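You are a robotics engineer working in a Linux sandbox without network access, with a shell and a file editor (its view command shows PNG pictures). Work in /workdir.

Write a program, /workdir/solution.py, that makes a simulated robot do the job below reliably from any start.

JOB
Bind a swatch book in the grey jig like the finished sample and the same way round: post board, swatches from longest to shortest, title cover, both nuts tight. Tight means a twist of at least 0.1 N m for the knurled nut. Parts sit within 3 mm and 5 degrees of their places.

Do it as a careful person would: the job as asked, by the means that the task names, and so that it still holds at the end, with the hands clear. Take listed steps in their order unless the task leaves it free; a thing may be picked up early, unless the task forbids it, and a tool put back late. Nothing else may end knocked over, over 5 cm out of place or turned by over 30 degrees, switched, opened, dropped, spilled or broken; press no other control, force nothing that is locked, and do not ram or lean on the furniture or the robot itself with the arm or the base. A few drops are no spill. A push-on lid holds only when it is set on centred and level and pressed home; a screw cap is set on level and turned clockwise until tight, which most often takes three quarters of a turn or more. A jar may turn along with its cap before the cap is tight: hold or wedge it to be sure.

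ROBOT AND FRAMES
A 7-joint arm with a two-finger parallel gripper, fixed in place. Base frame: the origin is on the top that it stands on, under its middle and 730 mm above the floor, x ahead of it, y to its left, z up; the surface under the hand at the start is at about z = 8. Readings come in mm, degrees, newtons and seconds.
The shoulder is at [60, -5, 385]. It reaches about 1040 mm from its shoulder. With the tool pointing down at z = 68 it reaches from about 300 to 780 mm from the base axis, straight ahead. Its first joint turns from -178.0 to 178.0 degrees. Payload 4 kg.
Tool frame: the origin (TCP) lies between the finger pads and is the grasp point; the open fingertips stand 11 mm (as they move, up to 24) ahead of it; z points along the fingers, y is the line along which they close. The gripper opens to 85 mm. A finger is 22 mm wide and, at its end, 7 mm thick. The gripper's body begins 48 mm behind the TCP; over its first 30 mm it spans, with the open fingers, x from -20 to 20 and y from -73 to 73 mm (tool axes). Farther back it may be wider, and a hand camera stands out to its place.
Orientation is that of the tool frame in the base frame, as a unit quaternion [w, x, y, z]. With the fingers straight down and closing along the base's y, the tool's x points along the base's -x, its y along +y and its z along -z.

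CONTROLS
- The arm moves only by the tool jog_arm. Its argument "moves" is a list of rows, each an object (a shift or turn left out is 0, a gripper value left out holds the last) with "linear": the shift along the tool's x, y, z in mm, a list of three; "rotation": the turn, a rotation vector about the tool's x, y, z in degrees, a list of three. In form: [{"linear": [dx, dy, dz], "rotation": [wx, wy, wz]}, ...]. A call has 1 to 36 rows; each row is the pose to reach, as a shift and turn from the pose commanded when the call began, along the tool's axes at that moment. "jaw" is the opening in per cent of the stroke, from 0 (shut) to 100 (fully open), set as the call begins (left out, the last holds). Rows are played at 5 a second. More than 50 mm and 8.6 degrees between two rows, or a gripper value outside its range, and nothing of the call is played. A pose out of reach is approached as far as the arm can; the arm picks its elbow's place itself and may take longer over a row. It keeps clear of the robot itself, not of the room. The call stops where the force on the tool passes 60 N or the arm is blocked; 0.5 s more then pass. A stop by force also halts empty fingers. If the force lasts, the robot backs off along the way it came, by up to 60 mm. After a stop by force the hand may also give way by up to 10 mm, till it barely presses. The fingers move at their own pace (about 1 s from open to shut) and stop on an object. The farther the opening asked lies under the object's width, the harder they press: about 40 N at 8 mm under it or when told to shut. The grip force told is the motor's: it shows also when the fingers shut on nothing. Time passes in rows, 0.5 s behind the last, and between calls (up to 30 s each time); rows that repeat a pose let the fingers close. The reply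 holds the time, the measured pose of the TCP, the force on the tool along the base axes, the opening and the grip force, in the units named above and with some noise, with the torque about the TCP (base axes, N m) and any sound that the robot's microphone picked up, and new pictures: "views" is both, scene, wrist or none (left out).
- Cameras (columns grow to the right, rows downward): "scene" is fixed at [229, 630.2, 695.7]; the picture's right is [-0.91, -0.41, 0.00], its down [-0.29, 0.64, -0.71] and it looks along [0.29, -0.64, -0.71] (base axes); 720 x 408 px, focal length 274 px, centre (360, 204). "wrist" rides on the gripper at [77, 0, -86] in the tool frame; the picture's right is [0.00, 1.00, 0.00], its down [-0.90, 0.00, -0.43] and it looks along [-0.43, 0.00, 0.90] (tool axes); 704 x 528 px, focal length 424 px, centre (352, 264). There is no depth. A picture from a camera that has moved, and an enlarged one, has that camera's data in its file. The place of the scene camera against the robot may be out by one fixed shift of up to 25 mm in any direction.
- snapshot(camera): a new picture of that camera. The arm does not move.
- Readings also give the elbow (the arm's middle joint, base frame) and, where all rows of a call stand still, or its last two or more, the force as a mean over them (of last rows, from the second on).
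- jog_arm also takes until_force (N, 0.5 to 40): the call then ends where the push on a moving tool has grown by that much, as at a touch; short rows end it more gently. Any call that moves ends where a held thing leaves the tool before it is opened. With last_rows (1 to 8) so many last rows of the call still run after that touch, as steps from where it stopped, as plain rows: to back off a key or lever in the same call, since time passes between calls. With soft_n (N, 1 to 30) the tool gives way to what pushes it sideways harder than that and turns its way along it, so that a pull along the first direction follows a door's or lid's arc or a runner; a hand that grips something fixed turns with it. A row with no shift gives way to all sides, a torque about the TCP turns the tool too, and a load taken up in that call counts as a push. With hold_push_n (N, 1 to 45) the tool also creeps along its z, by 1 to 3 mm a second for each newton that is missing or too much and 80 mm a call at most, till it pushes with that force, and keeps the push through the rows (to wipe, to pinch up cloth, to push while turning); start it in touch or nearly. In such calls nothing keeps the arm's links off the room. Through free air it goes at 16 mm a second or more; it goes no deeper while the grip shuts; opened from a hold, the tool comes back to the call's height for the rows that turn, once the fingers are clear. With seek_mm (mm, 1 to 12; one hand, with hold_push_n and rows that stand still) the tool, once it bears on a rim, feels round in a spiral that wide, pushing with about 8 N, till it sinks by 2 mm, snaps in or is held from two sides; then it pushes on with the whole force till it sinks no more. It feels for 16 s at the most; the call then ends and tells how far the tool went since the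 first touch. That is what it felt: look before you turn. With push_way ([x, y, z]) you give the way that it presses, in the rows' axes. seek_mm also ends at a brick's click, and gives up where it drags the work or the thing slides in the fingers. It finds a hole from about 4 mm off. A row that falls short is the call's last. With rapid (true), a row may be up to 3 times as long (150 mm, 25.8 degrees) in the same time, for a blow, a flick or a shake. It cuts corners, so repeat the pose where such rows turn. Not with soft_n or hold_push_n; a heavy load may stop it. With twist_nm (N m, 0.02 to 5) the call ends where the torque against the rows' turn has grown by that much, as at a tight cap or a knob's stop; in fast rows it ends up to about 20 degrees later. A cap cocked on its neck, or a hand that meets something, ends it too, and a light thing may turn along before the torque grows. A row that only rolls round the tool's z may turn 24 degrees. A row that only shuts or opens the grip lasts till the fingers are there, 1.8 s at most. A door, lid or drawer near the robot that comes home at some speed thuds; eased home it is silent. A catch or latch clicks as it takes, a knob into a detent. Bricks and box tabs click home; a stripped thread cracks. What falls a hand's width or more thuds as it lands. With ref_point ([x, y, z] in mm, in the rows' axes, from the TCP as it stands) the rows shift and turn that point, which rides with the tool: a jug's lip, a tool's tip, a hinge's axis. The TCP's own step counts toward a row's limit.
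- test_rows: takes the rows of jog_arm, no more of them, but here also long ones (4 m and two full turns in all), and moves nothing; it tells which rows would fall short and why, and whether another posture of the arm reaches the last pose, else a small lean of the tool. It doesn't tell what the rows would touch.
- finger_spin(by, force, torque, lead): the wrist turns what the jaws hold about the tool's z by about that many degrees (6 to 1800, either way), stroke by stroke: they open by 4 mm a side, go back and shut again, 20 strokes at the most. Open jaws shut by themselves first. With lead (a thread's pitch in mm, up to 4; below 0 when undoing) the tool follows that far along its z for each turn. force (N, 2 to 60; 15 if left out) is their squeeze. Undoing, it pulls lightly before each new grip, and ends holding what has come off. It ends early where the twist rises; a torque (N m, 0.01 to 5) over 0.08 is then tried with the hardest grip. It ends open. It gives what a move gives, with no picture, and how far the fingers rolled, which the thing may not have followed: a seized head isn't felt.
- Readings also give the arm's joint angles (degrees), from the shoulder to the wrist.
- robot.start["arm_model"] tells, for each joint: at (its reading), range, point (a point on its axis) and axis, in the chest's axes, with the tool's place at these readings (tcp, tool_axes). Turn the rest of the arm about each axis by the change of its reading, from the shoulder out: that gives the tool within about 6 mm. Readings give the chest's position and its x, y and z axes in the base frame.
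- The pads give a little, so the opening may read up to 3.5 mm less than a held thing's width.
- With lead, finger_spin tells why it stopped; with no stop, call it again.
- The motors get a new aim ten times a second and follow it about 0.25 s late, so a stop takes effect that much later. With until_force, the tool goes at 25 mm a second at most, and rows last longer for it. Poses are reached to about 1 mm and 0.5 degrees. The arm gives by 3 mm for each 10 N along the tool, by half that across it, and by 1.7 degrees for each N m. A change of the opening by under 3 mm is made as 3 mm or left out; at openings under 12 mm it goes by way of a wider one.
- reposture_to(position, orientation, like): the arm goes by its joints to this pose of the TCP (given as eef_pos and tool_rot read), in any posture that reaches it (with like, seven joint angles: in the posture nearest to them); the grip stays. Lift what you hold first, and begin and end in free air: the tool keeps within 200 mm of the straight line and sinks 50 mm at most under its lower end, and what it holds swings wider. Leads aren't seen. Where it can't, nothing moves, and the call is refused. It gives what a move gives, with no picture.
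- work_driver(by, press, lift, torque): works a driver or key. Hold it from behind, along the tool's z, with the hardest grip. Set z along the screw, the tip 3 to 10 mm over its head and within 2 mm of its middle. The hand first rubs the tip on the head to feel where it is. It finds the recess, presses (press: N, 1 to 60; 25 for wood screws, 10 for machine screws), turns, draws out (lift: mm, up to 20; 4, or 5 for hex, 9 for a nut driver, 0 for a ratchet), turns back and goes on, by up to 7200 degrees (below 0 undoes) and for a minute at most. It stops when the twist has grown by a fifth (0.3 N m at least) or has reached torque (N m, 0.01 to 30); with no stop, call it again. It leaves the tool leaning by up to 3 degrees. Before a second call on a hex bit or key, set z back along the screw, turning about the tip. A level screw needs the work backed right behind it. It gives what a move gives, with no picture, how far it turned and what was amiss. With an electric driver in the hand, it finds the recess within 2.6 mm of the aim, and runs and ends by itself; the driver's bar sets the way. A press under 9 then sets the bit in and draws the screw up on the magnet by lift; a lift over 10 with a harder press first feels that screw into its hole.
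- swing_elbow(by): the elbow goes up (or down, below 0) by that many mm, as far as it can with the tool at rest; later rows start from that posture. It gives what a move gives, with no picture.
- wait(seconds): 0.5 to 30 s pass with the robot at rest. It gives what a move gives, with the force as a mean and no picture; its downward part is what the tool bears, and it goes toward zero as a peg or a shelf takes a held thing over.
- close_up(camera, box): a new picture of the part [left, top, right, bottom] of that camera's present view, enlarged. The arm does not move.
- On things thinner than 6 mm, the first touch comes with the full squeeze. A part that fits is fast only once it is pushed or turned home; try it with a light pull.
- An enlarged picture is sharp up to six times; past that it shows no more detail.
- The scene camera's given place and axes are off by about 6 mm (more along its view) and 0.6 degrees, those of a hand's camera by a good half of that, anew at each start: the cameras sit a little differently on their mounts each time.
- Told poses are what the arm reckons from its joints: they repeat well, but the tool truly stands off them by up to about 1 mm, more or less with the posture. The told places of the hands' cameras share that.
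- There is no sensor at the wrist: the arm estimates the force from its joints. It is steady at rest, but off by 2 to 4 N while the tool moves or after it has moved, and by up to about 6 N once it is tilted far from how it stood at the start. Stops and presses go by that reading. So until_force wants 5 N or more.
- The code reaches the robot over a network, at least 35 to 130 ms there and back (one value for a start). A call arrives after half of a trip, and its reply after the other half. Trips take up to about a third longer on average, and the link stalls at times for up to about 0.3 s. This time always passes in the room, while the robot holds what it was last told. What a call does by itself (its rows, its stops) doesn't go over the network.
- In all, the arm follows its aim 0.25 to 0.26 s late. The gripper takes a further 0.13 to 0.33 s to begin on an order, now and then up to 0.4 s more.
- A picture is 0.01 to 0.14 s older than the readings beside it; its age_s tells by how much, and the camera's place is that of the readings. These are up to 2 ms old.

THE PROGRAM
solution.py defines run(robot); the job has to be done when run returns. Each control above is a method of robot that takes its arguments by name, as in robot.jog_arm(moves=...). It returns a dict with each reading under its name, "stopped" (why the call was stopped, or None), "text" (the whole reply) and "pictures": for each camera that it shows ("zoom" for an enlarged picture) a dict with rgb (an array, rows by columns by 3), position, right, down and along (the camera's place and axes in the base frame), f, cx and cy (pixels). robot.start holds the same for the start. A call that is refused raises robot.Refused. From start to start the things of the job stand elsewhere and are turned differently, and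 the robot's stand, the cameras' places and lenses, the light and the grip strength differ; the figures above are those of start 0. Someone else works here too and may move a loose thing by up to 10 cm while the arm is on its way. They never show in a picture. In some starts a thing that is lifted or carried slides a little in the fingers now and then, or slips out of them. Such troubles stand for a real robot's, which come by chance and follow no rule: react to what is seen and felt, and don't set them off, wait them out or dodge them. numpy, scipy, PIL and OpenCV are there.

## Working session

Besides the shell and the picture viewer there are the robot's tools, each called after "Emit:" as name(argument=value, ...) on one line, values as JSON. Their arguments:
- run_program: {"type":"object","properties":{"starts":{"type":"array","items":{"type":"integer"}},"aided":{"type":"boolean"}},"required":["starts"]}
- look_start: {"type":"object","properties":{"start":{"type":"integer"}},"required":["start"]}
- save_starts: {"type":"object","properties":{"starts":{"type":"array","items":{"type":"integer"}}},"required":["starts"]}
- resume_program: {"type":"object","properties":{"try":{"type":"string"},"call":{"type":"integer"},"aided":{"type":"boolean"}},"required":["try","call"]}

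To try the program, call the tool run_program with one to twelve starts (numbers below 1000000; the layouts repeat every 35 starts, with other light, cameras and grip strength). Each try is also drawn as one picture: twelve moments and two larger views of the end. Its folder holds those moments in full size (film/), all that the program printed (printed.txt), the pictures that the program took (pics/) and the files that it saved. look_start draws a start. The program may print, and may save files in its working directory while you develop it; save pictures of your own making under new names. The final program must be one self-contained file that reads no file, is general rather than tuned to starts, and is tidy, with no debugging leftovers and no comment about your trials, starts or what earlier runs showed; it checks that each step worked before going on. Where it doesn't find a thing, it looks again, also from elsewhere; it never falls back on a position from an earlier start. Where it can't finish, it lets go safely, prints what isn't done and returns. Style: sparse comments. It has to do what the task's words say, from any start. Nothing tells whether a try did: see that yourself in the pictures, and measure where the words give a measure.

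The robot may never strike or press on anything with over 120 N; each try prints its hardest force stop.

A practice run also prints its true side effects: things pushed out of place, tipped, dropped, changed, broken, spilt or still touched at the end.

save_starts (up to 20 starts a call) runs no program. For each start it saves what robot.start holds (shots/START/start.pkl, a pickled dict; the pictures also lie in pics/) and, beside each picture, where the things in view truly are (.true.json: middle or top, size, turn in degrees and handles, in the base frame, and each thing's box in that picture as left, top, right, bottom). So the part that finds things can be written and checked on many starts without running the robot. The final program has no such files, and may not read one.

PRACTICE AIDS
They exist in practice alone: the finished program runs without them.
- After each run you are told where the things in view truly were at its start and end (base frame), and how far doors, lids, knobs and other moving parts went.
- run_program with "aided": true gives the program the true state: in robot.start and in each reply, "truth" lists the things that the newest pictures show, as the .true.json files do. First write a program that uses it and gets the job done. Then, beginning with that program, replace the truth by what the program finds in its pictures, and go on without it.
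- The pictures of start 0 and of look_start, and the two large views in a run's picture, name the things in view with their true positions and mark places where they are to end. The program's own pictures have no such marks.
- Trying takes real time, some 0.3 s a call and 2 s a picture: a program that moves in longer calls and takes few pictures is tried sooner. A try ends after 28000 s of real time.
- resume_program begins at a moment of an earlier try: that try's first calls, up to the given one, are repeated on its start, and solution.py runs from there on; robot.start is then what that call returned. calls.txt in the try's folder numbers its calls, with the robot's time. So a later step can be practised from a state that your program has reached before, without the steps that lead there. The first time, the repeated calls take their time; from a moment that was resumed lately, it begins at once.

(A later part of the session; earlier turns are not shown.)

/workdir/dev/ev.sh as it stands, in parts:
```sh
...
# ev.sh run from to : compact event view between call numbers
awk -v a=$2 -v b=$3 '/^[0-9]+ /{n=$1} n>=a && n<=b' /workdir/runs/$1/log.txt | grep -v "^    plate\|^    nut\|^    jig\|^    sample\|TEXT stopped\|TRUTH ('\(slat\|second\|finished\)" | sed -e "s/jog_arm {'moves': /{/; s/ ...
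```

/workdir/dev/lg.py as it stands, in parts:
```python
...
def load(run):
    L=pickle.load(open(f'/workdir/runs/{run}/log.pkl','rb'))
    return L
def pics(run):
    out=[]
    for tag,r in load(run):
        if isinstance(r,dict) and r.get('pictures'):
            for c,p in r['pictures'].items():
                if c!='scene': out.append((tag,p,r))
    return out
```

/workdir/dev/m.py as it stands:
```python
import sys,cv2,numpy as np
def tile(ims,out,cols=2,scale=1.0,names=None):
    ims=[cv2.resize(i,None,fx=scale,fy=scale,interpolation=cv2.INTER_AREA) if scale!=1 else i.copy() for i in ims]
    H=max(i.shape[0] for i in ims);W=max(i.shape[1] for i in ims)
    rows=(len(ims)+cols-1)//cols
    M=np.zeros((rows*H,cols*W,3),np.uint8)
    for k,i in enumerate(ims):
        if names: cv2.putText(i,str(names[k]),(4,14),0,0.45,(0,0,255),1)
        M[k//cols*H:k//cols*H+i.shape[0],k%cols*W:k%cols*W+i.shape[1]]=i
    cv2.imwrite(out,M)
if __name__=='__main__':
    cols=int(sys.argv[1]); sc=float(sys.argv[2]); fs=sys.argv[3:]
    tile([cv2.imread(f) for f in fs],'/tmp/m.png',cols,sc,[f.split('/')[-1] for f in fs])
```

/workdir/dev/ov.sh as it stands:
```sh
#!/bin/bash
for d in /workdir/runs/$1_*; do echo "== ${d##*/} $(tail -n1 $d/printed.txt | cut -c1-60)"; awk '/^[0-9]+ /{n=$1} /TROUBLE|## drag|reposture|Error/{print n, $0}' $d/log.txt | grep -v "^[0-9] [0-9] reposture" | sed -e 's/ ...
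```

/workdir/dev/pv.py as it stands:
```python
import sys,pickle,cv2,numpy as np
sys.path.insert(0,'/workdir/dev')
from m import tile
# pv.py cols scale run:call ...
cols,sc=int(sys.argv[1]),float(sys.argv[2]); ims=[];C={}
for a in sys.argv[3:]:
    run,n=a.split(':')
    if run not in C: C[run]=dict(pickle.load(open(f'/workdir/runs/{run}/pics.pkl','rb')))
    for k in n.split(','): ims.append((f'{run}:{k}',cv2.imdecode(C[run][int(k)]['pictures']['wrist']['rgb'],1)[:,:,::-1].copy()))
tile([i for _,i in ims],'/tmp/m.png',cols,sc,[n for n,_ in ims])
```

Emit:
run_program(starts=[40,41,42,43,44,45,46,47,48,49,50,51], aided=true)

```text
start 40: the program ran to its end; ended at 908 s after 256 calls; force stops 0; side effects: none; picture: runs/019_start40/film.png
truly, at the start (base frame, mm): post board middle [605.0, 268.0, 31.0], turned -60.0 degrees; paper swatch middle [272.0, 154.0, 10.0], turned -169.0 degrees; paper swatch middle [777.0, 157.0, 10.0], turned -174.0 degrees; paper swatch middle [240.0, 319.0, 10.0], turned -169.0 degrees; paper swatch middle [794.0, -10.0, 10.0], turned -174.0 degrees; paper swatch middle [287.0, 72.0, 10.0], turned -169.0 degrees; paper swatch middle [769.0, 241.0, 10.0], turned -174.0 degrees; paper swatch middle [785.0, 73.0, 10.0], turned -174.0 degrees; title cover middle [256.0, 237.0, 10.0], turned -169.0 degrees; knurled nut middle [513.0, 191.0, 6.0], turned -18.0 degrees; knurled nut middle [473.0, 214.0, 6.0], turned -98.0 degrees; second left window handle middle [285.0, -229.0, 447.0], turned to 0.0 degrees (shut 0.0, open 90.0); second left window sash middle [539.0, -303.0, 585.0], turned to 0.0 degrees (shut 0.0, open 80.0); finished sample middle [498.0, -31.0, 37.0], turned -151.0 degrees
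truly, at the end (base frame, mm): post board middle [530.0, 140.0, 31.0], turned 180.0 degrees; paper swatch middle [535.0, 140.0, 13.0], turned 180.0 degrees; paper swatch middle [540.0, 139.0, 18.0], turned -180.0 degrees; paper swatch middle [545.0, 140.0, 22.0], turned -180.0 degrees; paper swatch middle [550.0, 140.0, 27.0], turned -180.0 degrees; paper swatch middle [555.0, 140.0, 31.0], turned -180.0 degrees; paper swatch middle [560.0, 140.0, 36.0], turned -180.0 degrees; paper swatch middle [565.0, 140.0, 40.0], turned -180.0 degrees; title cover middle [570.0, 140.0, 44.0], turned -180.0 degrees; knurled nut middle [601.0, 125.0, 51.0], turned 173.0 degrees; knurled nut middle [539.0, 125.0, 51.0], turned -127.0 degrees; finished sample middle [498.0, -31.0, 37.0], turned -151.0 degrees; slat rest middle [530.0, 320.0, 4.0], turned 180.0 degrees; slat rest middle [781.0, 115.0, 4.0], turned -174.0 degrees; slat rest middle [264.0, 196.0, 4.0], turned -169.0 degrees
truly, parts that move: second left window handle turns from 0 (shut) to 90 (open) degrees: 0 at the start, 0 to 0 on the way, 0 at the end; second left window sash turns from 0 (shut) to 80 (open) degrees: 0 at the start, 0 to 0 on the way, 0 at the end
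The swatch book is bound and both nuts are tight.

start 41: the program ran to its end; ended at 788 s after 243 calls; force stops 0; side effects: none; picture: runs/019_start41/film.png
truly, at the start (base frame, mm): post board middle [606.0, 171.0, 30.0], turned 114.0 degrees; paper swatch middle [313.0, 70.0, 10.0], turned 170.0 degrees; paper swatch middle [783.0, 103.0, 10.0], turned -179.0 degrees; paper swatch middle [341.0, 235.0, 10.0], turned 170.0 degrees; paper swatch middle [788.0, -65.0, 10.0], turned -179.0 degrees; paper swatch middle [298.0, -13.0, 10.0], turned 170.0 degrees; paper swatch middle [781.0, 187.0, 10.0], turned -179.0 degrees; paper swatch middle [786.0, 19.0, 10.0], turned -179.0 degrees; title cover middle [327.0, 153.0, 10.0], turned 170.0 degrees; knurled nut middle [583.0, -34.0, 6.0], turned 53.0 degrees; knurled nut middle [473.0, 137.0, 6.0], turned -115.0 degrees; slat rest middle [530.0, 220.0, 4.0], turned 180.0 degrees; slat rest middle [320.0, 111.0, 4.0], turned 170.0 degrees; finished sample middle [508.0, -135.0, 37.0], turned 176.0 degrees; slat rest middle [784.0, 61.0, 4.0], turned -179.0 degrees
truly, at the end (base frame, mm): post board middle [530.0, 40.0, 31.0], turned 180.0 degrees; paper swatch middle [535.0, 40.0, 13.0], turned 180.0 degrees; paper swatch middle [541.0, 40.0, 18.0], turned 180.0 degrees; paper swatch middle [546.0, 40.0, 22.0], turned 180.0 degrees; paper swatch middle [550.0, 40.0, 27.0], turned 180.0 degrees; paper swatch middle [556.0, 40.0, 31.0], turned 180.0 degrees; paper swatch middle [561.0, 40.0, 36.0], turned 180.0 degrees; paper swatch middle [566.0, 40.0, 40.0], turned 179.0 degrees; title cover middle [571.0, 40.0, 44.0], turned 180.0 degrees; knurled nut middle [539.0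, 25.0, 51.0], turned 34.0 degrees; knurled nut middle [601.0, 25.0, 51.0], turned -154.0 degrees; finished sample middle [508.0, -135.0, 37.0], turned 176.0 degrees; slat rest middle [530.0, 220.0, 4.0], turned 180.0 degrees; slat rest middle [320.0, 111.0, 4.0], turned 170.0 degrees; slat rest middle [784.0, 61.0, 4.0], turned -179.0 degrees
The swatch book is bound and both nuts are tight.

start 42: the program ran to its end; ended at 877 s after 281 calls; force stops 0; side effects: none; picture: runs/019_start42/film.png
truly, at the start (base frame, mm): post board middle [445.0, 227.0, 29.0], turned 65.0 degrees; paper swatch middle [262.0, 96.0, 10.0], turned 173.0 degrees; paper swatch middle [728.0, 69.0, 10.0], turned -180.0 degrees; paper swatch middle [283.0, 263.0, 10.0], turned 173.0 degrees; paper swatch middle [729.0, -99.0, 10.0], turned -180.0 degrees; paper swatch middle [251.0, 13.0, 10.0], turned 173.0 degrees; paper swatch middle [728.0, 153.0, 10.0], turned -180.0 degrees; paper swatch middle [728.0, -15.0, 10.0], turned -180.0 degrees; title cover middle [273.0, 179.0, 10.0], turned 173.0 degrees; knurled nut middle [551.0, 190.0, 6.0], turned 110.0 degrees; knurled nut middle [559.0, 140.0, 6.0], turned -72.0 degrees; slat rest middle [495.0, 274.0, 4.0], turned 172.0 degrees; slat rest middle [267.0, 138.0, 4.0], turned 173.0 degrees
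truly, at the end (base frame, mm): post board middle [530.0, 90.0, 31.0], turned 180.0 degrees; paper swatch middle [535.0, 90.0, 13.0], turned 180.0 degrees; paper swatch middle [540.0, 90.0, 18.0], turned 180.0 degrees; paper swatch middle [544.0, 89.0, 22.0], turned 180.0 degrees; paper swatch middle [550.0, 89.0, 27.0], turned 180.0 degrees; paper swatch middle [555.0, 89.0, 31.0], turned 180.0 degrees; paper swatch middle [560.0, 89.0, 36.0], turned 180.0 degrees; paper swatch middle [565.0, 89.0, 40.0], turned 180.0 degrees; title cover middle [570.0, 90.0, 44.0], turned 180.0 degrees; knurled nut middle [539.0, 75.0, 51.0], turned 9.0 degrees; knurled nut middle [601.0, 75.0, 51.0], turned -131.0 degrees; finished sample middle [464.0, -83.0, 37.0], turned -177.0 degrees; slat rest middle [728.0, 27.0, 4.0], turned -180.0 degrees; slat rest middle [495.0, 274.0, 4.0], turned 172.0 degrees; slat rest middle [267.0, 138.0, 4.0], turned 173.0 degrees
truly, parts that move: second left window sash turns from 0 (shut) to 80 (open) degrees: 0 at the start, 0 to 0 on the way, 0 at the end
The swatch book is bound and both nuts are tight.

start 43: the program ran to its end; ended at 824 s after 246 calls; force stops 0; side effects: none; picture: runs/019_start43/film.png
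truly, at the start (base frame, mm): post board middle [609.0, -19.0, 29.0], turned -120.0 degrees; paper swatch middle [284.0, -239.0, 10.0], turned -161.0 degrees; paper swatch middle [764.0, -186.0, 10.0], turned 172.0 degrees; paper swatch middle [230.0, -80.0, 10.0], turned -161.0 degrees; paper swatch middle [742.0, -353.0, 10.0], turned 172.0 degrees; paper swatch middle [312.0, -318.0, 10.0], turned -161.0 degrees; paper swatch middle [775.0, -103.0, 10.0], turned 172.0 degrees; paper swatch middle [753.0, -270.0, 10.0], turned 172.0 degrees; title cover middle [257.0, -159.0, 10.0], turned -161.0 degrees; knurled nut middle [738.0, -18.0, 6.0], turned -5.0 degrees; knurled nut middle [421.0, 4.0, 6.0], turned 164.0 degrees; second left window handle middle [285.0, -529.0, 447.0], turned to 0.0 degrees (shut 0.0, open 90.0); finished sample middle [503.0, -277.0, 37.0], turned -167.0 degrees; slat rest middle [271.0, -199.0, 4.0], turned -161.0 degrees; second left window sash middle [539.0, -603.0, 585.0], turned to 0.0 degrees (shut 0.0, open 80.0)
truly, at the end (base frame, mm): post board middle [530.0, -160.0, 31.0], turned 180.0 degrees; paper swatch middle [535.0, -160.0, 13.0], turned 180.0 degrees; paper swatch middle [540.0, -160.0, 18.0], turned 179.0 degrees; paper swatch middle [545.0, -160.0, 22.0], turned 179.0 degrees; paper swatch middle [550.0, -160.0, 27.0], turned 180.0 degrees; paper swatch middle [555.0, -160.0, 31.0], turned 180.0 degrees; paper swatch middle [560.0, -160.0, 36.0], turned 179.0 degrees; paper swatch middle [565.0, -160.0, 40.0], turned 179.0 degrees; title cover middle [570.0, -160.0, 44.0], turned -180.0 degrees; knurled nut middle [539.0, -175.0, 51.0], turned -38.0 degrees; knurled nut middle [601.0, -175.0, 51.0],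 turned 131.0 degrees; finished sample middle [503.0, -277.0, 37.0], turned -167.0 degrees; slat rest middle [530.0, 20.0, 4.0], turned -180.0 degrees; slat rest middle [759.0, -228.0, 4.0], turned 172.0 degrees; slat rest middle [271.0, -199.0, 4.0], turned -161.0 degrees
truly, parts that move: second left window handle turns from 0 (shut) to 90 (open) degrees: 0 at the start, 0 to 0 on the way, 0 at the end; second left window sash turns from 0 (shut) to 80 (open) degrees: 0 at the start, 0 to 0 on the way, 0 at the end
The swatch book is bound and both nuts are tight.

start 44: the program ran to its end; ended at 827 s after 254 calls; force stops 0; side effects: none; picture: runs/019_start44/film.png
truly, at the start (base frame, mm): post board middle [544.0, 152.0, 31.0], turned 105.0 degrees; paper swatch middle [257.0, 163.0, 10.0], turned 170.0 degrees; paper swatch middle [755.0, 103.0, 10.0], turned -180.0 degrees; paper swatch middle [287.0, 328.0, 10.0], turned 170.0 degrees; paper swatch middle [755.0, -65.0, 10.0], turned -180.0 degrees; paper swatch middle [242.0, 80.0, 10.0], turned 170.0 degrees; paper swatch middle [755.0, 187.0, 10.0], turned -180.0 degrees; paper swatch middle [755.0, 19.0, 10.0], turned -180.0 degrees; title cover middle [272.0, 246.0, 10.0], turned 170.0 degrees; knurled nut middle [383.0, 219.0, 6.0], turned -19.0 degrees; knurled nut middle [425.0, 199.0, 6.0], turned -65.0 degrees; second left window handle middle [285.0, -229.0, 447.0], turned to 0.0 degrees (shut 0.0, open 90.0); finished sample middle [524.0, -39.0, 37.0], turned 167.0 degrees; second left window sash middle [539.0, -303.0, 585.0], turned to 0.0 degrees (shut 0.0, open 80.0)
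truly, at the end (base frame, mm): post board middle [530.0, 140.0, 31.0], turned 180.0 degrees; paper swatch middle [535.0, 140.0, 13.0], turned 180.0 degrees; paper swatch middle [539.0, 139.0, 18.0], turned 180.0 degrees; paper swatch middle [545.0, 140.0, 22.0], turned 179.0 degrees; paper swatch middle [550.0, 140.0, 27.0], turned 180.0 degrees; paper swatch middle [554.0, 140.0, 31.0], turned 180.0 degrees; paper swatch middle [560.0, 140.0, 36.0], turned 179.0 degrees; paper swatch middle [564.0, 140.0, 40.0], turned 179.0 degrees; title cover middle [570.0, 139.0, 44.0], turned 180.0 degrees; knurled nut middle [539.0, 125.0, 51.0], turned -69.0 degrees; knurled nut middle [601.0, 125.0, 51.0], turned -153.0 degrees; finished sample middle [524.0, -39.0, 37.0], turned 167.0 degrees; slat rest middle [530.0, 320.0, 4.0], turned -180.0 degrees; slat rest middle [755.0, 61.0, 4.0], turned -180.0 degrees; slat rest middle [265.0, 204.0, 4.0], turned 170.0 degrees
truly, parts that move: second left window handle turns from 0 (shut) to 90 (open) degrees: 0 at the start, 0 to 0 on the way, 0 at the end; second left window sash turns from 0 (shut) to 80 (open) degrees: 0 at the start, 0 to 0 on the way, 0 at the end
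The swatch book is bound and both nuts are tight.

start 45: the program ran to its end; ended at 812 s after 243 calls; force stops 0; side effects: none; picture: runs/019_start45/film.png
truly, at the start (base frame, mm): post board middle [520.0, 281.0, 31.0], turned -172.0 degrees; paper swatch middle [271.0, 141.0, 10.0], turned 159.0 degrees; paper swatch middle [736.0, 194.0, 10.0], turned -177.0 degrees; paper swatch middle [331.0, 298.0, 10.0], turned 159.0 degrees; paper swatch middle [745.0, 26.0, 10.0], turned -177.0 degrees; paper swatch middle [241.0, 63.0, 10.0], turned 159.0 degrees; paper swatch middle [732.0, 278.0, 10.0], turned -177.0 degrees; paper swatch middle [741.0, 110.0, 10.0], turned -177.0 degrees; title cover middle [301.0, 220.0, 10.0], turned 159.0 degrees; knurled nut middle [495.0, 204.0, 6.0], turned 2.0 degrees; knurled nut middle [435.0, 85.0, 6.0], turned 93.0 degrees; finished sample middle [526.0, -40.0, 37.0], turned -175.0 degrees; second left window handle middle [285.0, -229.0, 447.0], turned to 0.0 degrees (shut 0.0, open 90.0); slat rest middle [508.0, 294.0, 4.0], turned -161.0 degrees; slat rest middle [739.0, 152.0, 4.0], turned -177.0 degrees; slat rest middle [286.0, 180.0, 4.0], turned 159.0 degrees
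truly, at the end (base frame, mm): post board middle [530.0, 140.0, 31.0], turned 180.0 degrees; paper swatch middle [535.0, 140.0, 13.0], turned 180.0 degrees; paper swatch middle [541.0, 141.0, 18.0], turned 180.0 degrees; paper swatch middle [546.0, 140.0, 22.0], turned 180.0 degrees; paper swatch middle [550.0, 140.0, 27.0], turned 180.0 degrees; paper swatch middle [556.0, 140.0, 31.0], turned 180.0 degrees; paper swatch middle [561.0, 140.0, 36.0], turned 180.0 degrees; paper swatch middle [566.0, 140.0, 40.0], turned 180.0 degrees; title cover middle [571.0, 140.0, 44.0], turned -180.0 degrees; knurled nut middle [539.0, 125.0, 51.0], turned -68.0 degrees; knurled nut middle [601.0, 125.0, 51.0], turned 28.0 degrees; finished sample middle [526.0, -40.0, 37.0], turned -175.0 degrees; slat rest middle [508.0, 294.0, 4.0], turned -161.0 degrees; slat rest middle [739.0, 152.0, 4.0], turned -177.0 degrees; slat rest middle [286.0, 181.0, 4.0], turned 159.0 degrees
truly, parts that move: second left window handle turns from 0 (shut) to 90 (open) degrees: 0 at the start, 0 to 0 on the way, 0 at the end; second left window sash turns from 0 (shut) to 80 (open) degrees: 0 at the start, 0 to 0 on the way, 0 at the end
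The swatch book is bound and both nuts are tight.

start 46: the program ran to its end; ended at 828 s after 250 calls; force stops 0; side effects: none; picture: runs/019_start46/film.png
truly, at the start (base frame, mm): post board middle [555.0, 285.0, 31.0], turned 166.0 degrees; paper swatch middle [312.0, 106.0, 10.0], turned 179.0 degrees; paper swatch middle [763.0, 192.0, 10.0], turned 175.0 degrees; paper swatch middle [315.0, 274.0, 10.0], turned 179.0 degrees; paper swatch middle [749.0, 24.0, 10.0], turned 175.0 degrees; paper swatch middle [310.0, 22.0, 10.0], turned 179.0 degrees; paper swatch middle [769.0, 276.0, 10.0], turned 175.0 degrees; paper swatch middle [756.0, 108.0, 10.0], turned 175.0 degrees; title cover middle [313.0, 190.0, 10.0], turned 179.0 degrees; knurled nut middle [847.0, 334.0, 6.0], turned 164.0 degrees; knurled nut middle [483.0, 76.0, 6.0], turned -148.0 degrees; second left window sash middle [539.0, -303.0, 585.0], turned to 0.0 degrees (shut 0.0, open 80.0); finished sample middle [503.0, -63.0, 37.0], turned 168.0 degrees
truly, at the end (base frame, mm): post board middle [530.0, 140.0, 31.0], turned 180.0 degrees; paper swatch middle [535.0, 140.0, 13.0], turned 180.0 degrees; paper swatch middle [541.0, 140.0, 18.0], turned 180.0 degrees; paper swatch middle [546.0, 140.0, 22.0], turned 180.0 degrees; paper swatch middle [551.0, 140.0, 27.0], turned 180.0 degrees; paper swatch middle [556.0, 140.0, 31.0], turned 179.0 degrees; paper swatch middle [561.0, 140.0, 36.0], turned 179.0 degrees; paper swatch middle [566.0, 140.0, 40.0], turned 180.0 degrees; title cover middle [571.0, 139.0, 44.0], turned 180.0 degrees; knurled nut middle [539.0, 125.0, 51.0], turned 129.0 degrees; knurled nut middle [601.0, 125.0, 51.0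], turned 130.0 degrees; slat rest middle [498.0, 266.0, 4.0], turned -177.0 degrees; finished sample middle [503.0, -63.0, 37.0], turned 168.0 degrees; slat rest middle [759.0, 150.0, 4.0], turned 175.0 degrees; slat rest middle [313.0, 148.0, 4.0], turned 179.0 degrees
truly, parts that move: second left window sash turns from 0 (shut) to 80 (open) degrees: 0 at the start, 0 to 0 on the way, 0 at the end
The swatch book is bound and both nuts are tight.

start 47: the program ran to its end; ended at 811 s after 246 calls; force stops 0; side effects: none; picture: runs/019_start47/film.png
truly, at the start (base frame, mm): post board middle [512.0, 286.0, 31.0], turned 138.0 degrees; paper swatch middle [291.0, 134.0, 10.0], turned 180.0 degrees; paper swatch middle [760.0, 136.0, 10.0], turned 180.0 degrees; paper swatch middle [292.0, 302.0, 10.0], turned 180.0 degrees; paper swatch middle [760.0, -32.0, 10.0], turned 180.0 degrees; paper swatch middle [291.0, 50.0, 10.0], turned 180.0 degrees; paper swatch middle [760.0, 220.0, 10.0], turned 180.0 degrees; paper swatch middle [760.0, 52.0, 10.0], turned 180.0 degrees; title cover middle [291.0, 218.0, 10.0], turned 180.0 degrees; knurled nut middle [436.0, 73.0, 6.0], turned -144.0 degrees; knurled nut middle [651.0, 158.0, 6.0], turned 105.0 degrees; slat rest middle [291.0, 176.0, 4.0], turned 180.0 degrees; slat rest middle [559.0, 304.0, 4.0], turned 178.0 degrees
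truly, at the end (base frame, mm): post board middle [530.0, 140.0, 31.0], turned 180.0 degrees; paper swatch middle [534.0, 140.0, 13.0], turned 180.0 degrees; paper swatch middle [539.0, 140.0, 18.0], turned 180.0 degrees; paper swatch middle [544.0, 140.0, 22.0], turned 180.0 degrees; paper swatch middle [549.0, 140.0, 27.0], turned 180.0 degrees; paper swatch middle [554.0, 140.0, 31.0], turned 180.0 degrees; paper swatch middle [560.0, 140.0, 36.0], turned 180.0 degrees; paper swatch middle [564.0, 139.0, 40.0], turned 180.0 degrees; title cover middle [570.0, 139.0, 44.0], turned 180.0 degrees; knurled nut middle [601.0, 125.0, 51.0], turned 169.0 degrees; knurled nut middle [539.0, 125.0, 51.0], turned 77.0 degrees; finished sample middle [535.0, -48.0, 37.0], turned -169.0 degrees; slat rest middle [559.0, 304.0, 4.0], turned 178.0 degrees; slat rest middle [760.0, 94.0, 4.0], turned 180.0 degrees; slat rest middle [291.0, 176.0, 4.0], turned 180.0 degrees
truly, parts that move: second left window sash turns from 0 (shut) to 80 (open) degrees: 0 at the start, 0 to 0 on the way, 0 at the end
The swatch book is bound and both nuts are tight.

start 48: the program ran to its end; ended at 811 s after 243 calls; force stops 0; side effects: none; picture: runs/019_start48/film.png
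truly, at the start (base frame, mm): post board middle [426.0, 268.0, 28.0], turned 65.0 degrees; paper swatch middle [306.0, 102.0, 10.0], turned -171.0 degrees; paper swatch middle [781.0, 238.0, 10.0], turned 178.0 degrees; paper swatch middle [279.0, 268.0, 10.0], turned -171.0 degrees; paper swatch middle [774.0, 70.0, 10.0], turned 178.0 degrees; paper swatch middle [319.0, 19.0, 10.0], turned -171.0 degrees; paper swatch middle [785.0, 322.0, 10.0], turned 178.0 degrees; paper swatch middle [778.0, 154.0, 10.0], turned 178.0 degrees; title cover middle [292.0, 185.0, 10.0], turned -171.0 degrees; knurled nut middle [619.0, 193.0, 6.0], turned -101.0 degrees; knurled nut middle [562.0, 233.0, 6.0], turned -108.0 degrees; slat rest middle [530.0, 320.0, 4.0], turned -180.0 degrees; slat rest middle [299.0, 144.0, 4.0], turned -171.0 degrees; finished sample middle [521.0, -20.0, 37.0], turned -159.0 degrees
truly, at the end (base frame, mm): post board middle [530.0, 140.0, 31.0], turned 180.0 degrees; paper swatch middle [535.0, 140.0, 13.0], turned 180.0 degrees; paper swatch middle [540.0, 140.0, 18.0], turned -179.0 degrees; paper swatch middle [545.0, 140.0, 22.0], turned -180.0 degrees; paper swatch middle [550.0, 140.0, 27.0], turned -180.0 degrees; paper swatch middle [555.0, 140.0, 31.0], turned -180.0 degrees; paper swatch middle [560.0, 141.0, 36.0], turned 180.0 degrees; paper swatch middle [565.0, 140.0, 40.0], turned 180.0 degrees; title cover middle [570.0, 140.0, 44.0], turned 180.0 degrees; knurled nut middle [601.0, 125.0, 51.0], turned 179.0 degrees; knurled nut middle [539.0, 125.0, 51.0], turned -135.0 degrees; finished sample middle [521.0, -20.0, 37.0], turned -159.0 degrees; slat rest middle [530.0, 320.0, 4.0], turned -180.0 degrees; slat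 rest middle [299.0, 143.0, 4.0], turned -171.0 degrees; slat rest middle [779.0, 196.0, 4.0], turned 178.0 degrees
truly, parts that move: second left window handle turns from 0 (shut) to 90 (open) degrees: 0 at the start, 0 to 0 on the way, 0 at the end; second left window sash turns from 0 (shut) to 80 (open) degrees: 0 at the start, 0 to 0 on the way, 0 at the end
The swatch book is bound and both nuts are tight.

start 49: the program ran to its end; ended at 824 s after 241 calls; force stops 0; side effects: none; picture: runs/019_start49/film.png
truly, at the start (base frame, mm): post board middle [448.0, -40.0, 31.0], turned -161.0 degrees; paper swatch middle [265.0, -208.0, 10.0], turned 179.0 degrees; paper swatch middle [710.0, -46.0, 10.0], turned -178.0 degrees; paper swatch middle [267.0, -40.0, 10.0], turned 179.0 degrees; paper swatch middle [715.0, -214.0, 10.0], turned -178.0 degrees; paper swatch middle [264.0, -292.0, 10.0], turned 179.0 degrees; paper swatch middle [707.0, 38.0, 10.0], turned -178.0 degrees; paper swatch middle [712.0, -130.0, 10.0], turned -178.0 degrees; title cover middle [266.0, -124.0, 10.0], turned 179.0 degrees; knurled nut middle [429.0, 62.0, 6.0], turned 28.0 degrees; knurled nut middle [583.0, 58.0, 6.0], turned -164.0 degrees; finished sample middle [630.0, -338.0, 37.0], turned 178.0 degrees; slat rest middle [502.0, -18.0, 4.0], turned -176.0 degrees; slat rest middle [711.0, -88.0, 4.0], turned -178.0 degrees; slat rest middle [266.0, -166.0, 4.0], turned 179.0 degrees; second left window handle middle [285.0, -529.0, 447.0], turned to 0.0 degrees (shut 0.0, open 90.0)
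truly, at the end (base frame, mm): post board middle [530.0, -160.0, 31.0], turned 180.0 degrees; paper swatch middle [535.0, -160.0, 13.0], turned 180.0 degrees; paper swatch middle [540.0, -160.0, 18.0], turned 180.0 degrees; paper swatch middle [545.0, -160.0, 22.0], turned 180.0 degrees; paper swatch middle [550.0, -160.0, 27.0], turned 180.0 degrees; paper swatch middle [264.0, -292.0, 10.0], turned 179.0 degrees; paper swatch middle [560.0, -160.0, 31.0], turned 180.0 degrees; paper swatch middle [565.0, -160.0, 36.0], turned 180.0 degrees; title cover middle [570.0, -160.0, 39.0], turned -180.0 degrees; knurled nut middle [601.0, -175.0, 51.0], turned -22.0 degrees; knurled nut middle [539.0, -175.0, 51.0], turned 161.0 degrees; slat rest middle [501.0, -18.0, 4.0], turned -176.0 degrees; finished sample middle [630.0, -338.0, 37.0], turned 178.0 degrees; slat rest middle [711.0, -88.0, 4.0], turned -178.0 degrees; slat rest middle [266.0, -166.0, 4.0], turned 179.0 degrees
truly, parts that move: second left window handle turns from 0 (shut) to 90 (open) degrees: 0 at the start, 0 to 0 on the way, 0 at the end
The swatch book is bound and both nuts are tight.

start 50: the program ran to its end; ended at 821 s after 247 calls; force stops 0; side effects: none; picture: runs/019_start50/film.png
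truly, at the start (base frame, mm): post board middle [528.0, 38.0, 31.0], turned 170.0 degrees; paper swatch middle [330.0, -237.0, 10.0], turned -179.0 degrees; paper swatch middle [710.0, -61.0, 10.0], turned -177.0 degrees; paper swatch middle [328.0, -69.0, 10.0], turned -179.0 degrees; paper swatch middle [719.0, -229.0, 10.0], turned -177.0 degrees; paper swatch middle [330.0, -321.0, 10.0], turned -179.0 degrees; paper swatch middle [706.0, 23.0, 10.0], turned -177.0 degrees; paper swatch middle [715.0, -145.0, 10.0], turned -177.0 degrees; title cover middle [329.0, -153.0, 10.0], turned -179.0 degrees; knurled nut middle [816.0, -285.0, 6.0], turned 87.0 degrees; knurled nut middle [563.0, -56.0, 6.0], turned -152.0 degrees; slat rest middle [528.0, 38.0, 4.0], turned 170.0 degrees; slat rest middle [713.0, -103.0, 4.0], turned -177.0 degrees; slat rest middle [329.0, -195.0, 4.0], turned -179.0 degrees; finished sample middle [623.0, -341.0, 37.0], turned -175.0 degrees
truly, at the end (base frame, mm): post board middle [530.0, -160.0, 31.0], turned 180.0 degrees; paper swatch middle [535.0, -160.0, 13.0], turned 180.0 degrees; paper swatch middle [541.0, -160.0, 18.0], turned 180.0 degrees; paper swatch middle [545.0, -160.0, 22.0], turned 180.0 degrees; paper swatch middle [551.0, -159.0, 27.0], turned 180.0 degrees; paper swatch middle [555.0, -160.0, 31.0], turned 180.0 degrees; paper swatch middle [560.0, -160.0, 36.0], turned 180.0 degrees; paper swatch middle [566.0, -160.0, 40.0], turned 180.0 degrees; title cover middle [570.0, -160.0, 44.0], turned 180.0 degrees; knurled nut middle [539.0, -175.0, 51.0], turned 76.0 degrees; knurled nut middle [601.0, -175.0, 51.0], turned -176.0 degrees; finished sample middle [623.0, -341.0, 37.0], turned -175.0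 degrees; slat rest middle [713.0, -103.0, 4.0], turned -177.0 degrees; slat rest middle [329.0, -195.0, 4.0], turned -179.0 degrees; slat rest middle [528.0, 38.0, 4.0], turned 170.0 degrees
truly, parts that move: second left window handle turns from 0 (shut) to 90 (open) degrees: 0 at the start, 0 to 0 on the way, 0 at the end
The swatch book is bound and both nuts are tight.

start 51: the program ran to its end; ended at 821 s after 245 calls; force stops 0; side effects: none; picture: runs/019_start51/film.png
truly, at the start (base frame, mm): post board middle [463.0, 252.0, 29.0], turned 13.0 degrees; paper swatch middle [207.0, 152.0, 10.0], turned 165.0 degrees; paper swatch middle [702.0, 177.0, 10.0], turned -178.0 degrees; paper swatch middle [250.0, 315.0, 10.0], turned 165.0 degrees; paper swatch middle [709.0, 9.0, 10.0], turned -178.0 degrees; paper swatch middle [185.0, 71.0, 10.0], turned 165.0 degrees; paper swatch middle [699.0, 261.0, 10.0], turned -178.0 degrees; paper swatch middle [706.0, 93.0, 10.0], turned -178.0 degrees; title cover middle [229.0, 233.0, 10.0], turned 165.0 degrees; knurled nut middle [750.0, 347.0, 6.0], turned -5.0 degrees; knurled nut middle [602.0, 307.0, 6.0], turned 172.0 degrees; slat rest middle [436.0, 297.0, 4.0], turned -168.0 degrees; finished sample middle [456.0, 13.0, 37.0], turned 153.0 degrees; slat rest middle [704.0, 135.0, 4.0], turned -178.0 degrees; slat rest middle [218.0, 193.0, 4.0], turned 165.0 degrees
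truly, at the end (base frame, mm): post board middle [480.0, 140.0, 31.0], turned 180.0 degrees; paper swatch middle [485.0, 140.0, 13.0], turned 180.0 degrees; paper swatch middle [491.0, 140.0, 18.0], turned 180.0 degrees; paper swatch middle [496.0, 140.0, 22.0], turned 180.0 degrees; paper swatch middle [501.0, 140.0, 27.0], turned -179.0 degrees; paper swatch middle [506.0, 140.0, 31.0], turned 180.0 degrees; paper swatch middle [511.0, 140.0, 36.0], turned 180.0 degrees; paper swatch middle [516.0, 140.0, 40.0], turned 180.0 degrees; title cover middle [521.0, 140.0, 44.0], turned 180.0 degrees; knurled nut middle [551.0, 125.0, 51.0], turned -32.0 degrees; knurled nut middle [489.0, 125.0, 51.0], turned 148.0 degrees; finished sample middle [456.0, 13.0, 37.0], turned 153.0 degrees; slat rest middle [436.0, 297.0, 4.0], turned -168.0 degrees; slat rest middle [704.0, 135.0, 4.0], turned -178.0 degrees; slat rest middle [218.0, 193.0, 4.0], turned 165.0 degrees
truly, parts that move: second left window sash turns from 0 (shut) to 80 (open) degrees: 0 at the start, 0 to 0 on the way, 0 at the end
The swatch book is bound and both nuts are tight.
```

```bash
cd /workdir && dev/ov.sh 019; grep -n "^## " runs/019_start49/log.txt | sed -e 's/  */ /g' | cut -c1-140 | sed -n '1,14p'; grep -n "^## .*\(orange\|yellow\|pink\|seated\|left\|screwed\|pressed\)" runs/019_start49/log.txt | sed -e 's/  */ /g' | cut -c1-140 | tail -48
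```

```text
== 019_start40 The swatch book is bound and both nuts are tight.

== 019_start41 The swatch book is bound and both nuts are tight.

== 019_start42 The swatch book is bound and both nuts are tight.
89 yellow SLIP 12:;100 yellow SLIP 3:;232 1 SLIP 6:;
== 019_start43 The swatch book is bound and both nuts are tight.

== 019_start44 The swatch book is bound and both nuts are tight.
206 1 the nut has moved;
== 019_start45 The swatch book is bound and both nuts are tight.

== 019_start46 The swatch book is bound and both nuts are tight.

== 019_start47 The swatch book is bound and both nuts are tight.

== 019_start48 The swatch book is bound and both nuts are tight.

== 019_start49 The swatch book is bound and both nuts are tight.
53 blue SLIP 7:;
== 019_start50 The swatch book is bound and both nuts are tight.

== 019_start51 The swatch book is bound and both nuts are tight.

118:## cal [-0.25 4.07 1.16 0.06 -0.03 -0.03] 0.9607884883880615 25
159:## ledge [(array([ 839.02, -443.86, 0. , 0. , 0. , -90.18]), np.float64(20.0))]
160:## jig [ 531.17 -160.1 0.25 0.29 0. -0.1 ] sample [ 671.11 -348.86 25.55 -0.18 -0.22 -2.86] nuts [array([430.88, 62.68, 5.48]), array([5
161:## post board [486.15 -26.93 5.85 0.82 2.48 18.85]
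162:## purple swatch [ 300.59 -209.32 6.55 -0.06 0.15 -0.59]
163:## blue swatch [741.06 -45.92 8.35 -0.18 -0.03 1.85]
164:## green swatch [292.59 -40.44 6.79 0.25 -0.1 -0.65]
165:## yellow swatch [ 736.68 -214.46 8.73 0.78 -0.1 1.9 ]
166:## pink swatch [718.63 37.75 7.78 0.05 -0.45 1.75]
167:## red swatch [ 718.82 -130.77 8.53 0.31 0.14 1.87]
168:## title cover [ 266.61 -124.44 6.78 -0.2 0.12 -0.71]
169:## grip post board [-31. -15. 38. 180. 0. -15.] 0.1
173:## hover post board [485.92 -26.68 6.2 0.78 2.54 18.83] 0.9
174:## grip post board [-31. -15. 38. 180. 0. -15.] 0.1
165:## yellow swatch [ 736.68 -214.46 8.73 0.78 -0.1 1.9 ]
166:## pink swatch [718.63 37.75 7.78 0.05 -0.45 1.75]
214:## seated post board [-0.05 -0.16 0.53 -0.01 0.01 -0.07] 0.92
257:## left 0.48449351342133795
266:## seated purple swatch [ 0.19 0.03 0.29 -0.17 0.05 -0.06] 0.82
286:## TROUBLE ('blue swatch',) the arm stopped: stopped in row 7: the held thing left the tool; the commanded pose is now the measured one
349:## left 12.825138862878795
362:## seated blue swatch [ 0.94 -0.43 0.31 -0.07 -0.15 -0.07] 0.79
403:## left 1.4093830408492103
412:## seated green swatch [ 0.03 -0.36 0.19 -0.12 -0.09 0.06] 0.81
413:## grip yellow swatch [-21.39 0. 19.29 180. -4. 0. ] 0.8
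418:## hover yellow swatch [ 736.38 -213.67 8.38 0.6 -0.24 1.82] 0.97
419:## grip yellow swatch [-21.39 0. 19.29 180. -4. 0. ] 0.8
422:## close yellow swatch [ 736.38 -213.58 8.4 0.12 -0.15 1.85] 0.9
432:## held yellow swatch [ -21.06 -0.18 19.47 -179.9 -3.99 0.1 ] 0.89
440:## held yellow swatch [ -21.09 -0.19 19.46 -179.91 -4.01 0.09] 0.91
448:## held yellow swatch [ -21.04 -0.18 19.41 -179.92 -3.96 0.09] 0.93
451:## left 0.7561986283302957
460:## seated yellow swatch [ 0.59 -0.03 0.58 0.03 -0.15 -0.01] 0.8
487:## seated orange swatch [ 0.6 0.07 -2.49 -0.17 0.61 -0.03] 0.71
488:## grip pink swatch [-10. 0. 18.99 180. 0. 0. ] 0.2
493:## hover pink swatch [717.96 38.44 8.69 0.09 -0.28 1.85] 0.94
494:## grip pink swatch [-10. 0. 18.99 180. 0. 0. ] 0.2
497:## close pink swatch [717.88 38.47 8.32 -0.07 -0.18 1.85] 0.8
507:## held pink swatch [-10.66 -0.15 18.3 179.91 0.46 -0.03] 0.89
515:## held pink swatch [-10.65 -0.14 18.27 179.87 0.44 -0.02] 0.9
524:## held pink swatch [-10.71 -0.16 18.25 179.93 0.45 -0.01] 0.87
527:## left -0.42618666201074973
537:## seated pink swatch [-0.43 -0.35 -3.72 -0.41 -0.28 0.09] 0.83
576:## left -1.3136955938605794
586:## seated red swatch [-0.31 0.02 -3.69 -0.05 -0.59 -0.13] 0.82
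624:## left -0.5995062520316878
642:## seated title cover [-0.45 0.43 -3.66 0.02 -0.25 -0.18] 0.72
722:## screwed [ 0.18 0.55 -0.26 -0.1 -0.02 0. ] 0.88
799:## screwed [ 0.03 0.36 0.1 -0.08 0.04 0. ] 0.88
```

```bash
cd /workdir && sed -n 452,488p runs/019_start49/log.txt | sed -e "s/jog_arm {'moves': /{/; s/ M \[[^]]*\]//; s/ q \[[^]]*\]//; s/  */ /g" | cut -c1-150; sed -n 1,117p runs/019_start49/log.txt | grep -c orange; sed -n 117,160p runs/019_start49/log.txt | grep orange;  python3 -c "
import pickle
print([k for k,_ in pickle.load(open('runs/019_start49/pics.pkl','rb')) if k<125])"
```

```text
110 {4, 'jaw': 77.5} t 236.9 [550.5, -160.7, 43.0] F [0.1, -1.2, -0.9] w 66.4 0.1 
111 {2} t 237.9 [550.3, -161.0, 57.8] F [-1.3, -1.3, -1.0] w 66.4 0.1 
112 {2} t 238.8 [549.6, -160.8, 99.8] F [-0.7, -0.2, -1.2] w 66.4 0.0 
113 {4, 'jaw': 100.0, 'views': 'wrist'} t 240.2 [551.3, -160.9, 124.6] F [1.1, -0.3, -1.0] w 85.1 0.1 
 TRUTH ('paper swatch', (134.0, 54.0, 4.0)) ([551.0, -160.0, 27.0], 180.0, 0, [25.0, 29.0])
 TRUTH ('slat rest', (68.0, 330.0, 8.0)) ([711.0, -88.0, 4.0], -178.0, 0, [0.0, 8.0])
 TRUTH ('slat rest', (68.0, 330.0, 8.0)) ([266.0, -166.0, 4.0], 179.0, 0, [0.0, 8.0])
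 plate yellow swatch [ 571.79 -160.7 25.08 0.03 -0.15 -0.15] 0.8 [0.93, 0.93, 0.95, 0.96, 0.62, 0.0] 0.98
## seated yellow swatch [ 0.59 -0.03 0.58 0.03 -0.15 -0.01] 0.8
114 {1} t 241.1 [551.6, -161.0, 134.8] F [1.0, 0.0, -1.6] w 85.1 0.0 
115 {8, 'jaw': 100.0, 'views': 'wrist'} t 243.2 [716.3, -213.5, 229.4] F [-0.5, -0.3, -1.8] w 85.1 0.0 
 TRUTH ('slat rest', (68.0, 330.0, 8.0)) ([711.0, -88.0, 4.0], -178.0, 0, [0.0, 8.0])
 plate orange swatch [ 567.07 -159.26 19.21 0.74 0.47 -0.05] 0.47 [0.84, 0.35, 0.95, 0.46, 0.53, 0.0] 0.89
 plate yellow swatch [ 568.69 -159.93 22.34 0.87 0.47 -0.09] 0.61 [0.84, 0.0, 0.95, 0.89, 0.54, 0.0] 0.98
 plate orange swatch [ 543.43 -153.35 -1.57 -0.05 -0.16 -0.12] 0.31 [0.25, 0.0, 0.95, 0.15, 0.57, 0.0] 0.88
 plate orange swatch [ 570.49 -160.49 25.21 -0.26 -0.38 -0.22] 0.65 [0.84, 0.64, 0.95, 0.89, 0.58, 0.0] 0.89
 plate yellow swatch [ 570.46 -160.43 24.96 0.38 -0.83 -0.3 ] 0.66 [0.91, 0.0, 0.95, 0.89, 0.6, 0.0] 0.98
 plate orange swatch [ 598.85 -161.69 29.12 4.18 -10.2 -2.58] 0.33 [0.94, 0.14, 0.86, 0.69, 0.34, 0.0] 0.76
 plate orange swatch [ 559.81 -161.01 27.82 -2.7 -2.42 -0.73] 0.42 [0.33, 0.0, 0.95, 0.88, 0.44, 0.0] 0.88
 plate orange swatch [ 522.77 -160.69 27.5 4.8 3.16 179.12] 0.31 [0.0, 0.33, 0.88, 0.95, 0.22, 0.0] 0.85
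 plate orange swatch [ 570.52 -160.48 25.16 -0.22 -0.3 -0.19] 0.6 [0.81, 0.63, 0.95, 0.89, 0.48, 0.0] 0.89
 plate yellow swatch [ 570.6 -160.43 24.95 0.27 -1.22 -0.36] 0.68 [0.93, 0.0, 0.95, 0.9, 0.64, 0.0] 0.98
 plate orange swatch [ 599. -161.62 28.83 4.68 -10.76 -2.77] 0.33 [0.94, 0.26, 0.86, 0.68, 0.27, 0.0] 0.76
 plate orange swatch [ 540.61 -162.56 36.12 7.03 -8.78 -178.18] 0.31 [0.0, 0.84, 0.59, 0.95, 0.15, 0.0] 0.86
 plate orange swatch [ 570.72 -161.22 29.67 -6.51 3.65 0.6 ] 0.64 [0.71, 0.0, 0.95, 0.88, 0.72, 0.0] 0.88
 plate yellow swatch [ 573.05 -161.74 32.49 -8.35 1.96 0.25] 0.59 [0.49, 0.0, 0.95, 0.88, 0.67, 0.0] 0.98
 plate orange swatch [ 553.44 -160.39 26.52 20.78 -2.82 -0.49] 0.39 [0.28, 0.0, 0.87, 0.95, 0.4, 0.0] 0.88
 plate orange swatch [ 572.73 -160.73 26.21 -0.97 0.82 -0.01] 0.72 [0.81, 0.69, 0.95, 0.89, 0.7, 0.0] 0.89
 plate yellow swatch [ 570.5 -160.45 25.02 0.52 -0.92 -0.32] 0.65 [0.9, 0.0, 0.95, 0.89, 0.59, 0.0] 0.98
116 {8, 'jaw': 100.0, 'views': 'wrist'} t 246.7 [556.3, -161.2, 129.0] F [-0.5, 0.7, -2.4] w 85.1 0.1 
 TRUTH ('slat rest', (68.0, 330.0, 8.0)) ([266.0, -166.0, 4.0], 179.0, 0, [0.0, 8.0])
 plate orange swatch [ 571.8 -160.6 26.51 -0.17 0.61 -0.16] 0.71 [0.93, 0.55, 0.95, 0.95, 0.65, 0.0] 0.94
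 plate orange swatch [ 571.76 -160.62 26. -2.39 1.1 -0.17] 0.72 [0.93, 0.53, 0.95, 0.95, 0.68, 0.0] 0.94
 plate orange swatch [ 571.59 -160.68 32.29 17.06 1.42 -0.26] 0.5 [0.86, 0.37, 0.74, 0.95, 0.44, 0.0] 0.94
 plate orange swatch [ 571.61 -160.29 28.82 7.15 4.91 -0.65] 0.43 [0.67, 0.53, 0.38, 0.95, 0.41, 0.0] 0.94
## seated orange swatch [ 0.6 0.07 -2.49 -0.17 0.61 -0.03] 0.71
## grip pink swatch [-10. 0. 18.99 180. 0. 0. ] 0.2
20
    plate orange swatch [ 736.53 -214.48    8.71    0.84   -0.45    2.03] 0.88 [0.97, 0.61, 0.85, 0.98, 0.94, 0.0] 0.99
    plate orange swatch [ 736.55 -214.52    8.6     0.68   -0.61    2.08] 0.88 [0.97, 0.61, 0.85, 0.98, 0.94, 0.0] 0.99
    plate orange swatch [ 706.6  -215.78    8.1    -0.77    0.69 -177.9 ] 0.33 [0.64, 0.97, 0.96, 0.87, 0.09, 0.0] 0.98
    plate orange swatch [ 690.94 -216.8     6.68   -0.4    -0.63 -178.6 ] 0.32 [0.68, 0.12, 0.97, 0.86, 0.27, 0.0] 0.98
    plate orange swatch [ 736.55 -214.52    8.59    0.67   -0.61    2.08] 0.88 [0.97, 0.61, 0.85, 0.98, 0.94, 0.0] 0.99
    plate orange swatch [ 706.6  -215.78    8.1    -0.78    0.69 -177.9 ] 0.33 [0.63, 0.97, 0.96, 0.87, 0.09, 0.0] 0.98
    plate orange swatch [ 736.55 -214.52    8.59    0.67   -0.61    2.09] 0.88 [0.97, 0.61, 0.85, 0.98, 0.94, 0.0] 0.99
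    plate orange swatch [ 706.6  -215.78    8.09   -0.75    0.7  -177.9 ] 0.33 [0.64, 0.97, 0.96, 0.87, 0.09, 0.0] 0.98
    plate orange swatch [ 736.55 -214.52    8.59    0.67   -0.61    2.08] 0.88 [0.97, 0.61, 0.85, 0.98, 0.94, 0.0] 0.99
    plate orange swatch [ 706.6  -215.77    8.11   -0.78    0.69 -177.91] 0.33 [0.64, 0.97, 0.95, 0.87, 0.09, 0.0] 0.98
    plate orange swatch [ 690.91 -216.79    6.67   -0.39   -0.71 -178.66] 0.33 [0.69, 0.13, 0.97, 0.86, 0.26, 0.0] 0.98
[5, 6, 7, 8, 9, 10, 11, 12, 18, 19, 25, 27, 28, 34, 36, 39, 44, 46, 47, 53, 56, 57, 58, 64, 66, 69, 75, 77, 78, 84, 86, 89, 94, 96, 97, 103, 105, 108, 113, 115, 116, 118, 119]
```

```bash
cd /workdir && python3 dev/pv.py 4 0.53 019_start49:5,6,7,8,9,10,11,12,97,113,115,116; sed -n 1,160p runs/019_start49/log.txt | grep "^[0-9]\|orange" | cut -c1-120 | sed 's/  */ /g' | head -40
```

```text
1 jog_arm {'moves': 21, 'jaw': 100.0} t 5.0 [496.9, -89.5, 311.2] F [2.7, 0.0, -2.9] M [-0.06, 0.27, -0.04] w 85.1 0.1 q
2 jog_arm {'moves': 21, 'jaw': 100.0} t 9.7 [484.8, 1.7, 324.3] F [1.2, -0.5, -1.2] M [0.05, 0.0, 0.06] w 85.1 0.1 q [-2
3 jog_arm {'moves': 10, 'jaw': 100.0} t 12.3 [479.8, 40.0, 330.0] F [1.3, 0.1, 0.2] M [-0.04, 0.19, -0.07] w 85.1 0.0 q 
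4 reposture_to {} t 21.0 [480.5, 39.6, 330.1] F [0.6, -1.0, -1.0] M [0.0, 0.1, -0.1] w 85.1 0.0 q [2, 20, -4, 97, 2, 63,
5 jog_arm {'moves': 7, 'views': 'wrist'} t 22.9 [470.0, 40.2, 460.1] F [0.2, -0.1, -1.3] M [-0.09, -0.08, 0.01] w 85.1 0
 plate orange swatch [ 740.96 -215.61 7.32 0.97 -0.26 2.04] 0.86 [0.92, 0.6, 0.87, 0.95, 0.94, 0.0] 0.98
 plate orange swatch [ 740.51 -215.13 8.26 0.72 -0.27 2.06] 0.85 [0.92, 0.64, 0.78, 0.95, 0.94, 0.0] 0.98
 plate orange swatch [ 710.48 -216.3 8.21 -0.78 0.28 -177.95] 0.3 [0.64, 0.92, 0.95, 0.84, 0.07, 0.0] 0.98
 plate orange swatch [ 695.02 -218.24 5. -0.68 -0.29 -178.54] 0.36 [0.69, 0.22, 0.94, 0.84, 0.26, 0.0] 0.98
6 jog_arm {'moves': 7, 'views': 'wrist'} t 28.0 [490.5, -89.4, 440.4] F [-0.1, 2.2, -0.1] M [-0.44, 0.11, -0.14] w 85.1 
7 jog_arm {'moves': 9, 'views': 'wrist'} t 30.5 [670.8, -88.9, 299.6] F [-0.9, 0.6, -0.7] M [-0.27, -0.09, -0.03] w 85.1
8 jog_arm {'moves': 15, 'views': 'wrist'} t 34.1 [520.8, -88.7, 260.0] F [0.7, 0.0, -2.1] M [-0.02, 0.1, 0.03] w 85.1 0.
9 jog_arm {'moves': 15, 'views': 'wrist'} t 37.8 [460.7, -89.1, 229.9] F [0.3, -0.1, -0.6] M [0.07, 0.08, 0.06] w 85.1 0
10 jog_arm {'moves': 15, 'views': 'wrist'} t 41.4 [520.6, -88.9, 259.8] F [0.1, -0.2, -2.3] M [-0.2, 0.09, -0.06] w 85.1
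 plate orange swatch [ 740.39 -215.97 8.83 0.17 -0.24 1.9 ] 0.87 [0.92, 0.63, 0.89, 0.95, 0.94, 0.0] 0.98
 plate orange swatch [ 740.37 -215.95 8.85 0.17 -0.25 1.9 ] 0.87 [0.92, 0.62, 0.89, 0.95, 0.94, 0.0] 0.98
 plate orange swatch [ 740.15 -215.02 9.51 1. -0.11 1.88] 0.65 [0.93, 0.17, 0.89, 0.95, 0.94, 0.0] 0.95
 plate orange swatch [ 737.5 -210.56 8.81 -0.15 -0.14 1.82] 0.81 [0.92, 0.66, 0.6, 0.94, 0.94, 0.0] 0.98
 plate orange swatch [ 740.98 -215.63 7.3 0.99 -0.27 2.04] 0.86 [0.92, 0.6, 0.87, 0.95, 0.94, 0.0] 0.98
 plate orange swatch [ 740.03 -215.75 9.62 0.11 -0.28 1.93] 0.89 [0.92, 0.69, 0.89, 0.95, 0.94, 0.0] 0.98
 plate orange swatch [ 709.95 -216.77 9.63 -0.14 0.29 -178.15] 0.33 [0.69, 0.92, 0.95, 0.89, 0.08, 0.0] 0.98
 plate orange swatch [ 740.32 -215.36 8.53 0.54 -0.07 1.84] 0.57 [0.93, 0.08, 0.89, 0.95, 0.94, 0.0] 0.95
 plate orange swatch [ 737.28 -210.36 9.13 -0.07 -0.16 1.84] 0.81 [0.92, 0.68, 0.61, 0.94, 0.94, 0.0] 0.98
 plate orange swatch [ 740.04 -215.76 9.61 0.11 -0.28 1.93] 0.89 [0.92, 0.69, 0.89, 0.95, 0.94, 0.0] 0.98
 plate orange swatch [ 709.96 -216.77 9.6 -0.14 0.29 -178.15] 0.33 [0.69, 0.92, 0.95, 0.89, 0.08, 0.0] 0.98
 plate orange swatch [ 740.31 -215.34 8.57 0.56 -0.07 1.83] 0.58 [0.93, 0.09, 0.89, 0.95, 0.94, 0.0] 0.95
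 plate orange swatch [ 737.3 -210.4 9.09 -0.04 -0.17 1.85] 0.81 [0.92, 0.69, 0.6, 0.94, 0.94, 0.0] 0.98
 plate orange swatch [ 740.5 -215.11 8.28 0.7 -0.27 2.05] 0.84 [0.92, 0.61, 0.77, 0.95, 0.94, 0.0] 0.98
 plate orange swatch [ 710.48 -216.3 8.2 -0.77 0.28 -177.96] 0.3 [0.65, 0.92, 0.95, 0.84, 0.07, 0.0] 0.98
 plate orange swatch [ 689.97 -217.96 6.12 -0.73 -0.03 -178.23] 0.32 [0.44, 0.09, 0.94, 0.83, 0.41, 0.0] 0.89
 plate orange swatch [ 736.53 -214.48 8.71 0.84 -0.45 2.03] 0.88 [0.97, 0.61, 0.85, 0.98, 0.94, 0.0] 0.99
 plate orange swatch [ 736.55 -214.52 8.6 0.68 -0.61 2.08] 0.88 [0.97, 0.61, 0.85, 0.98, 0.94, 0.0] 0.99
 plate orange swatch [ 706.6 -215.78 8.1 -0.77 0.69 -177.9 ] 0.33 [0.64, 0.97, 0.96, 0.87, 0.09, 0.0] 0.98
 plate orange swatch [ 690.94 -216.8 6.68 -0.4 -0.63 -178.6 ] 0.32 [0.68, 0.12, 0.97, 0.86, 0.27, 0.0] 0.98
 plate orange swatch [ 736.55 -214.52 8.59 0.67 -0.61 2.08] 0.88 [0.97, 0.61, 0.85, 0.98, 0.94, 0.0] 0.99
 plate orange swatch [ 706.6 -215.78 8.1 -0.78 0.69 -177.9 ] 0.33 [0.63, 0.97, 0.96, 0.87, 0.09, 0.0] 0.98
 plate orange swatch [ 736.55 -214.52 8.59 0.67 -0.61 2.09] 0.88 [0.97, 0.61, 0.85, 0.98, 0.94, 0.0] 0.99
 plate orange swatch [ 706.6 -215.78 8.09 -0.75 0.7 -177.9 ] 0.33 [0.64, 0.97, 0.96, 0.87, 0.09, 0.0] 0.98
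 plate orange swatch [ 736.55 -214.52 8.59 0.67 -0.61 2.08] 0.88 [0.97, 0.61, 0.85, 0.98, 0.94, 0.0] 0.99
 plate orange swatch [ 706.6 -215.77 8.11 -0.78 0.69 -177.91] 0.33 [0.64, 0.97, 0.95, 0.87, 0.09, 0.0] 0.98
```

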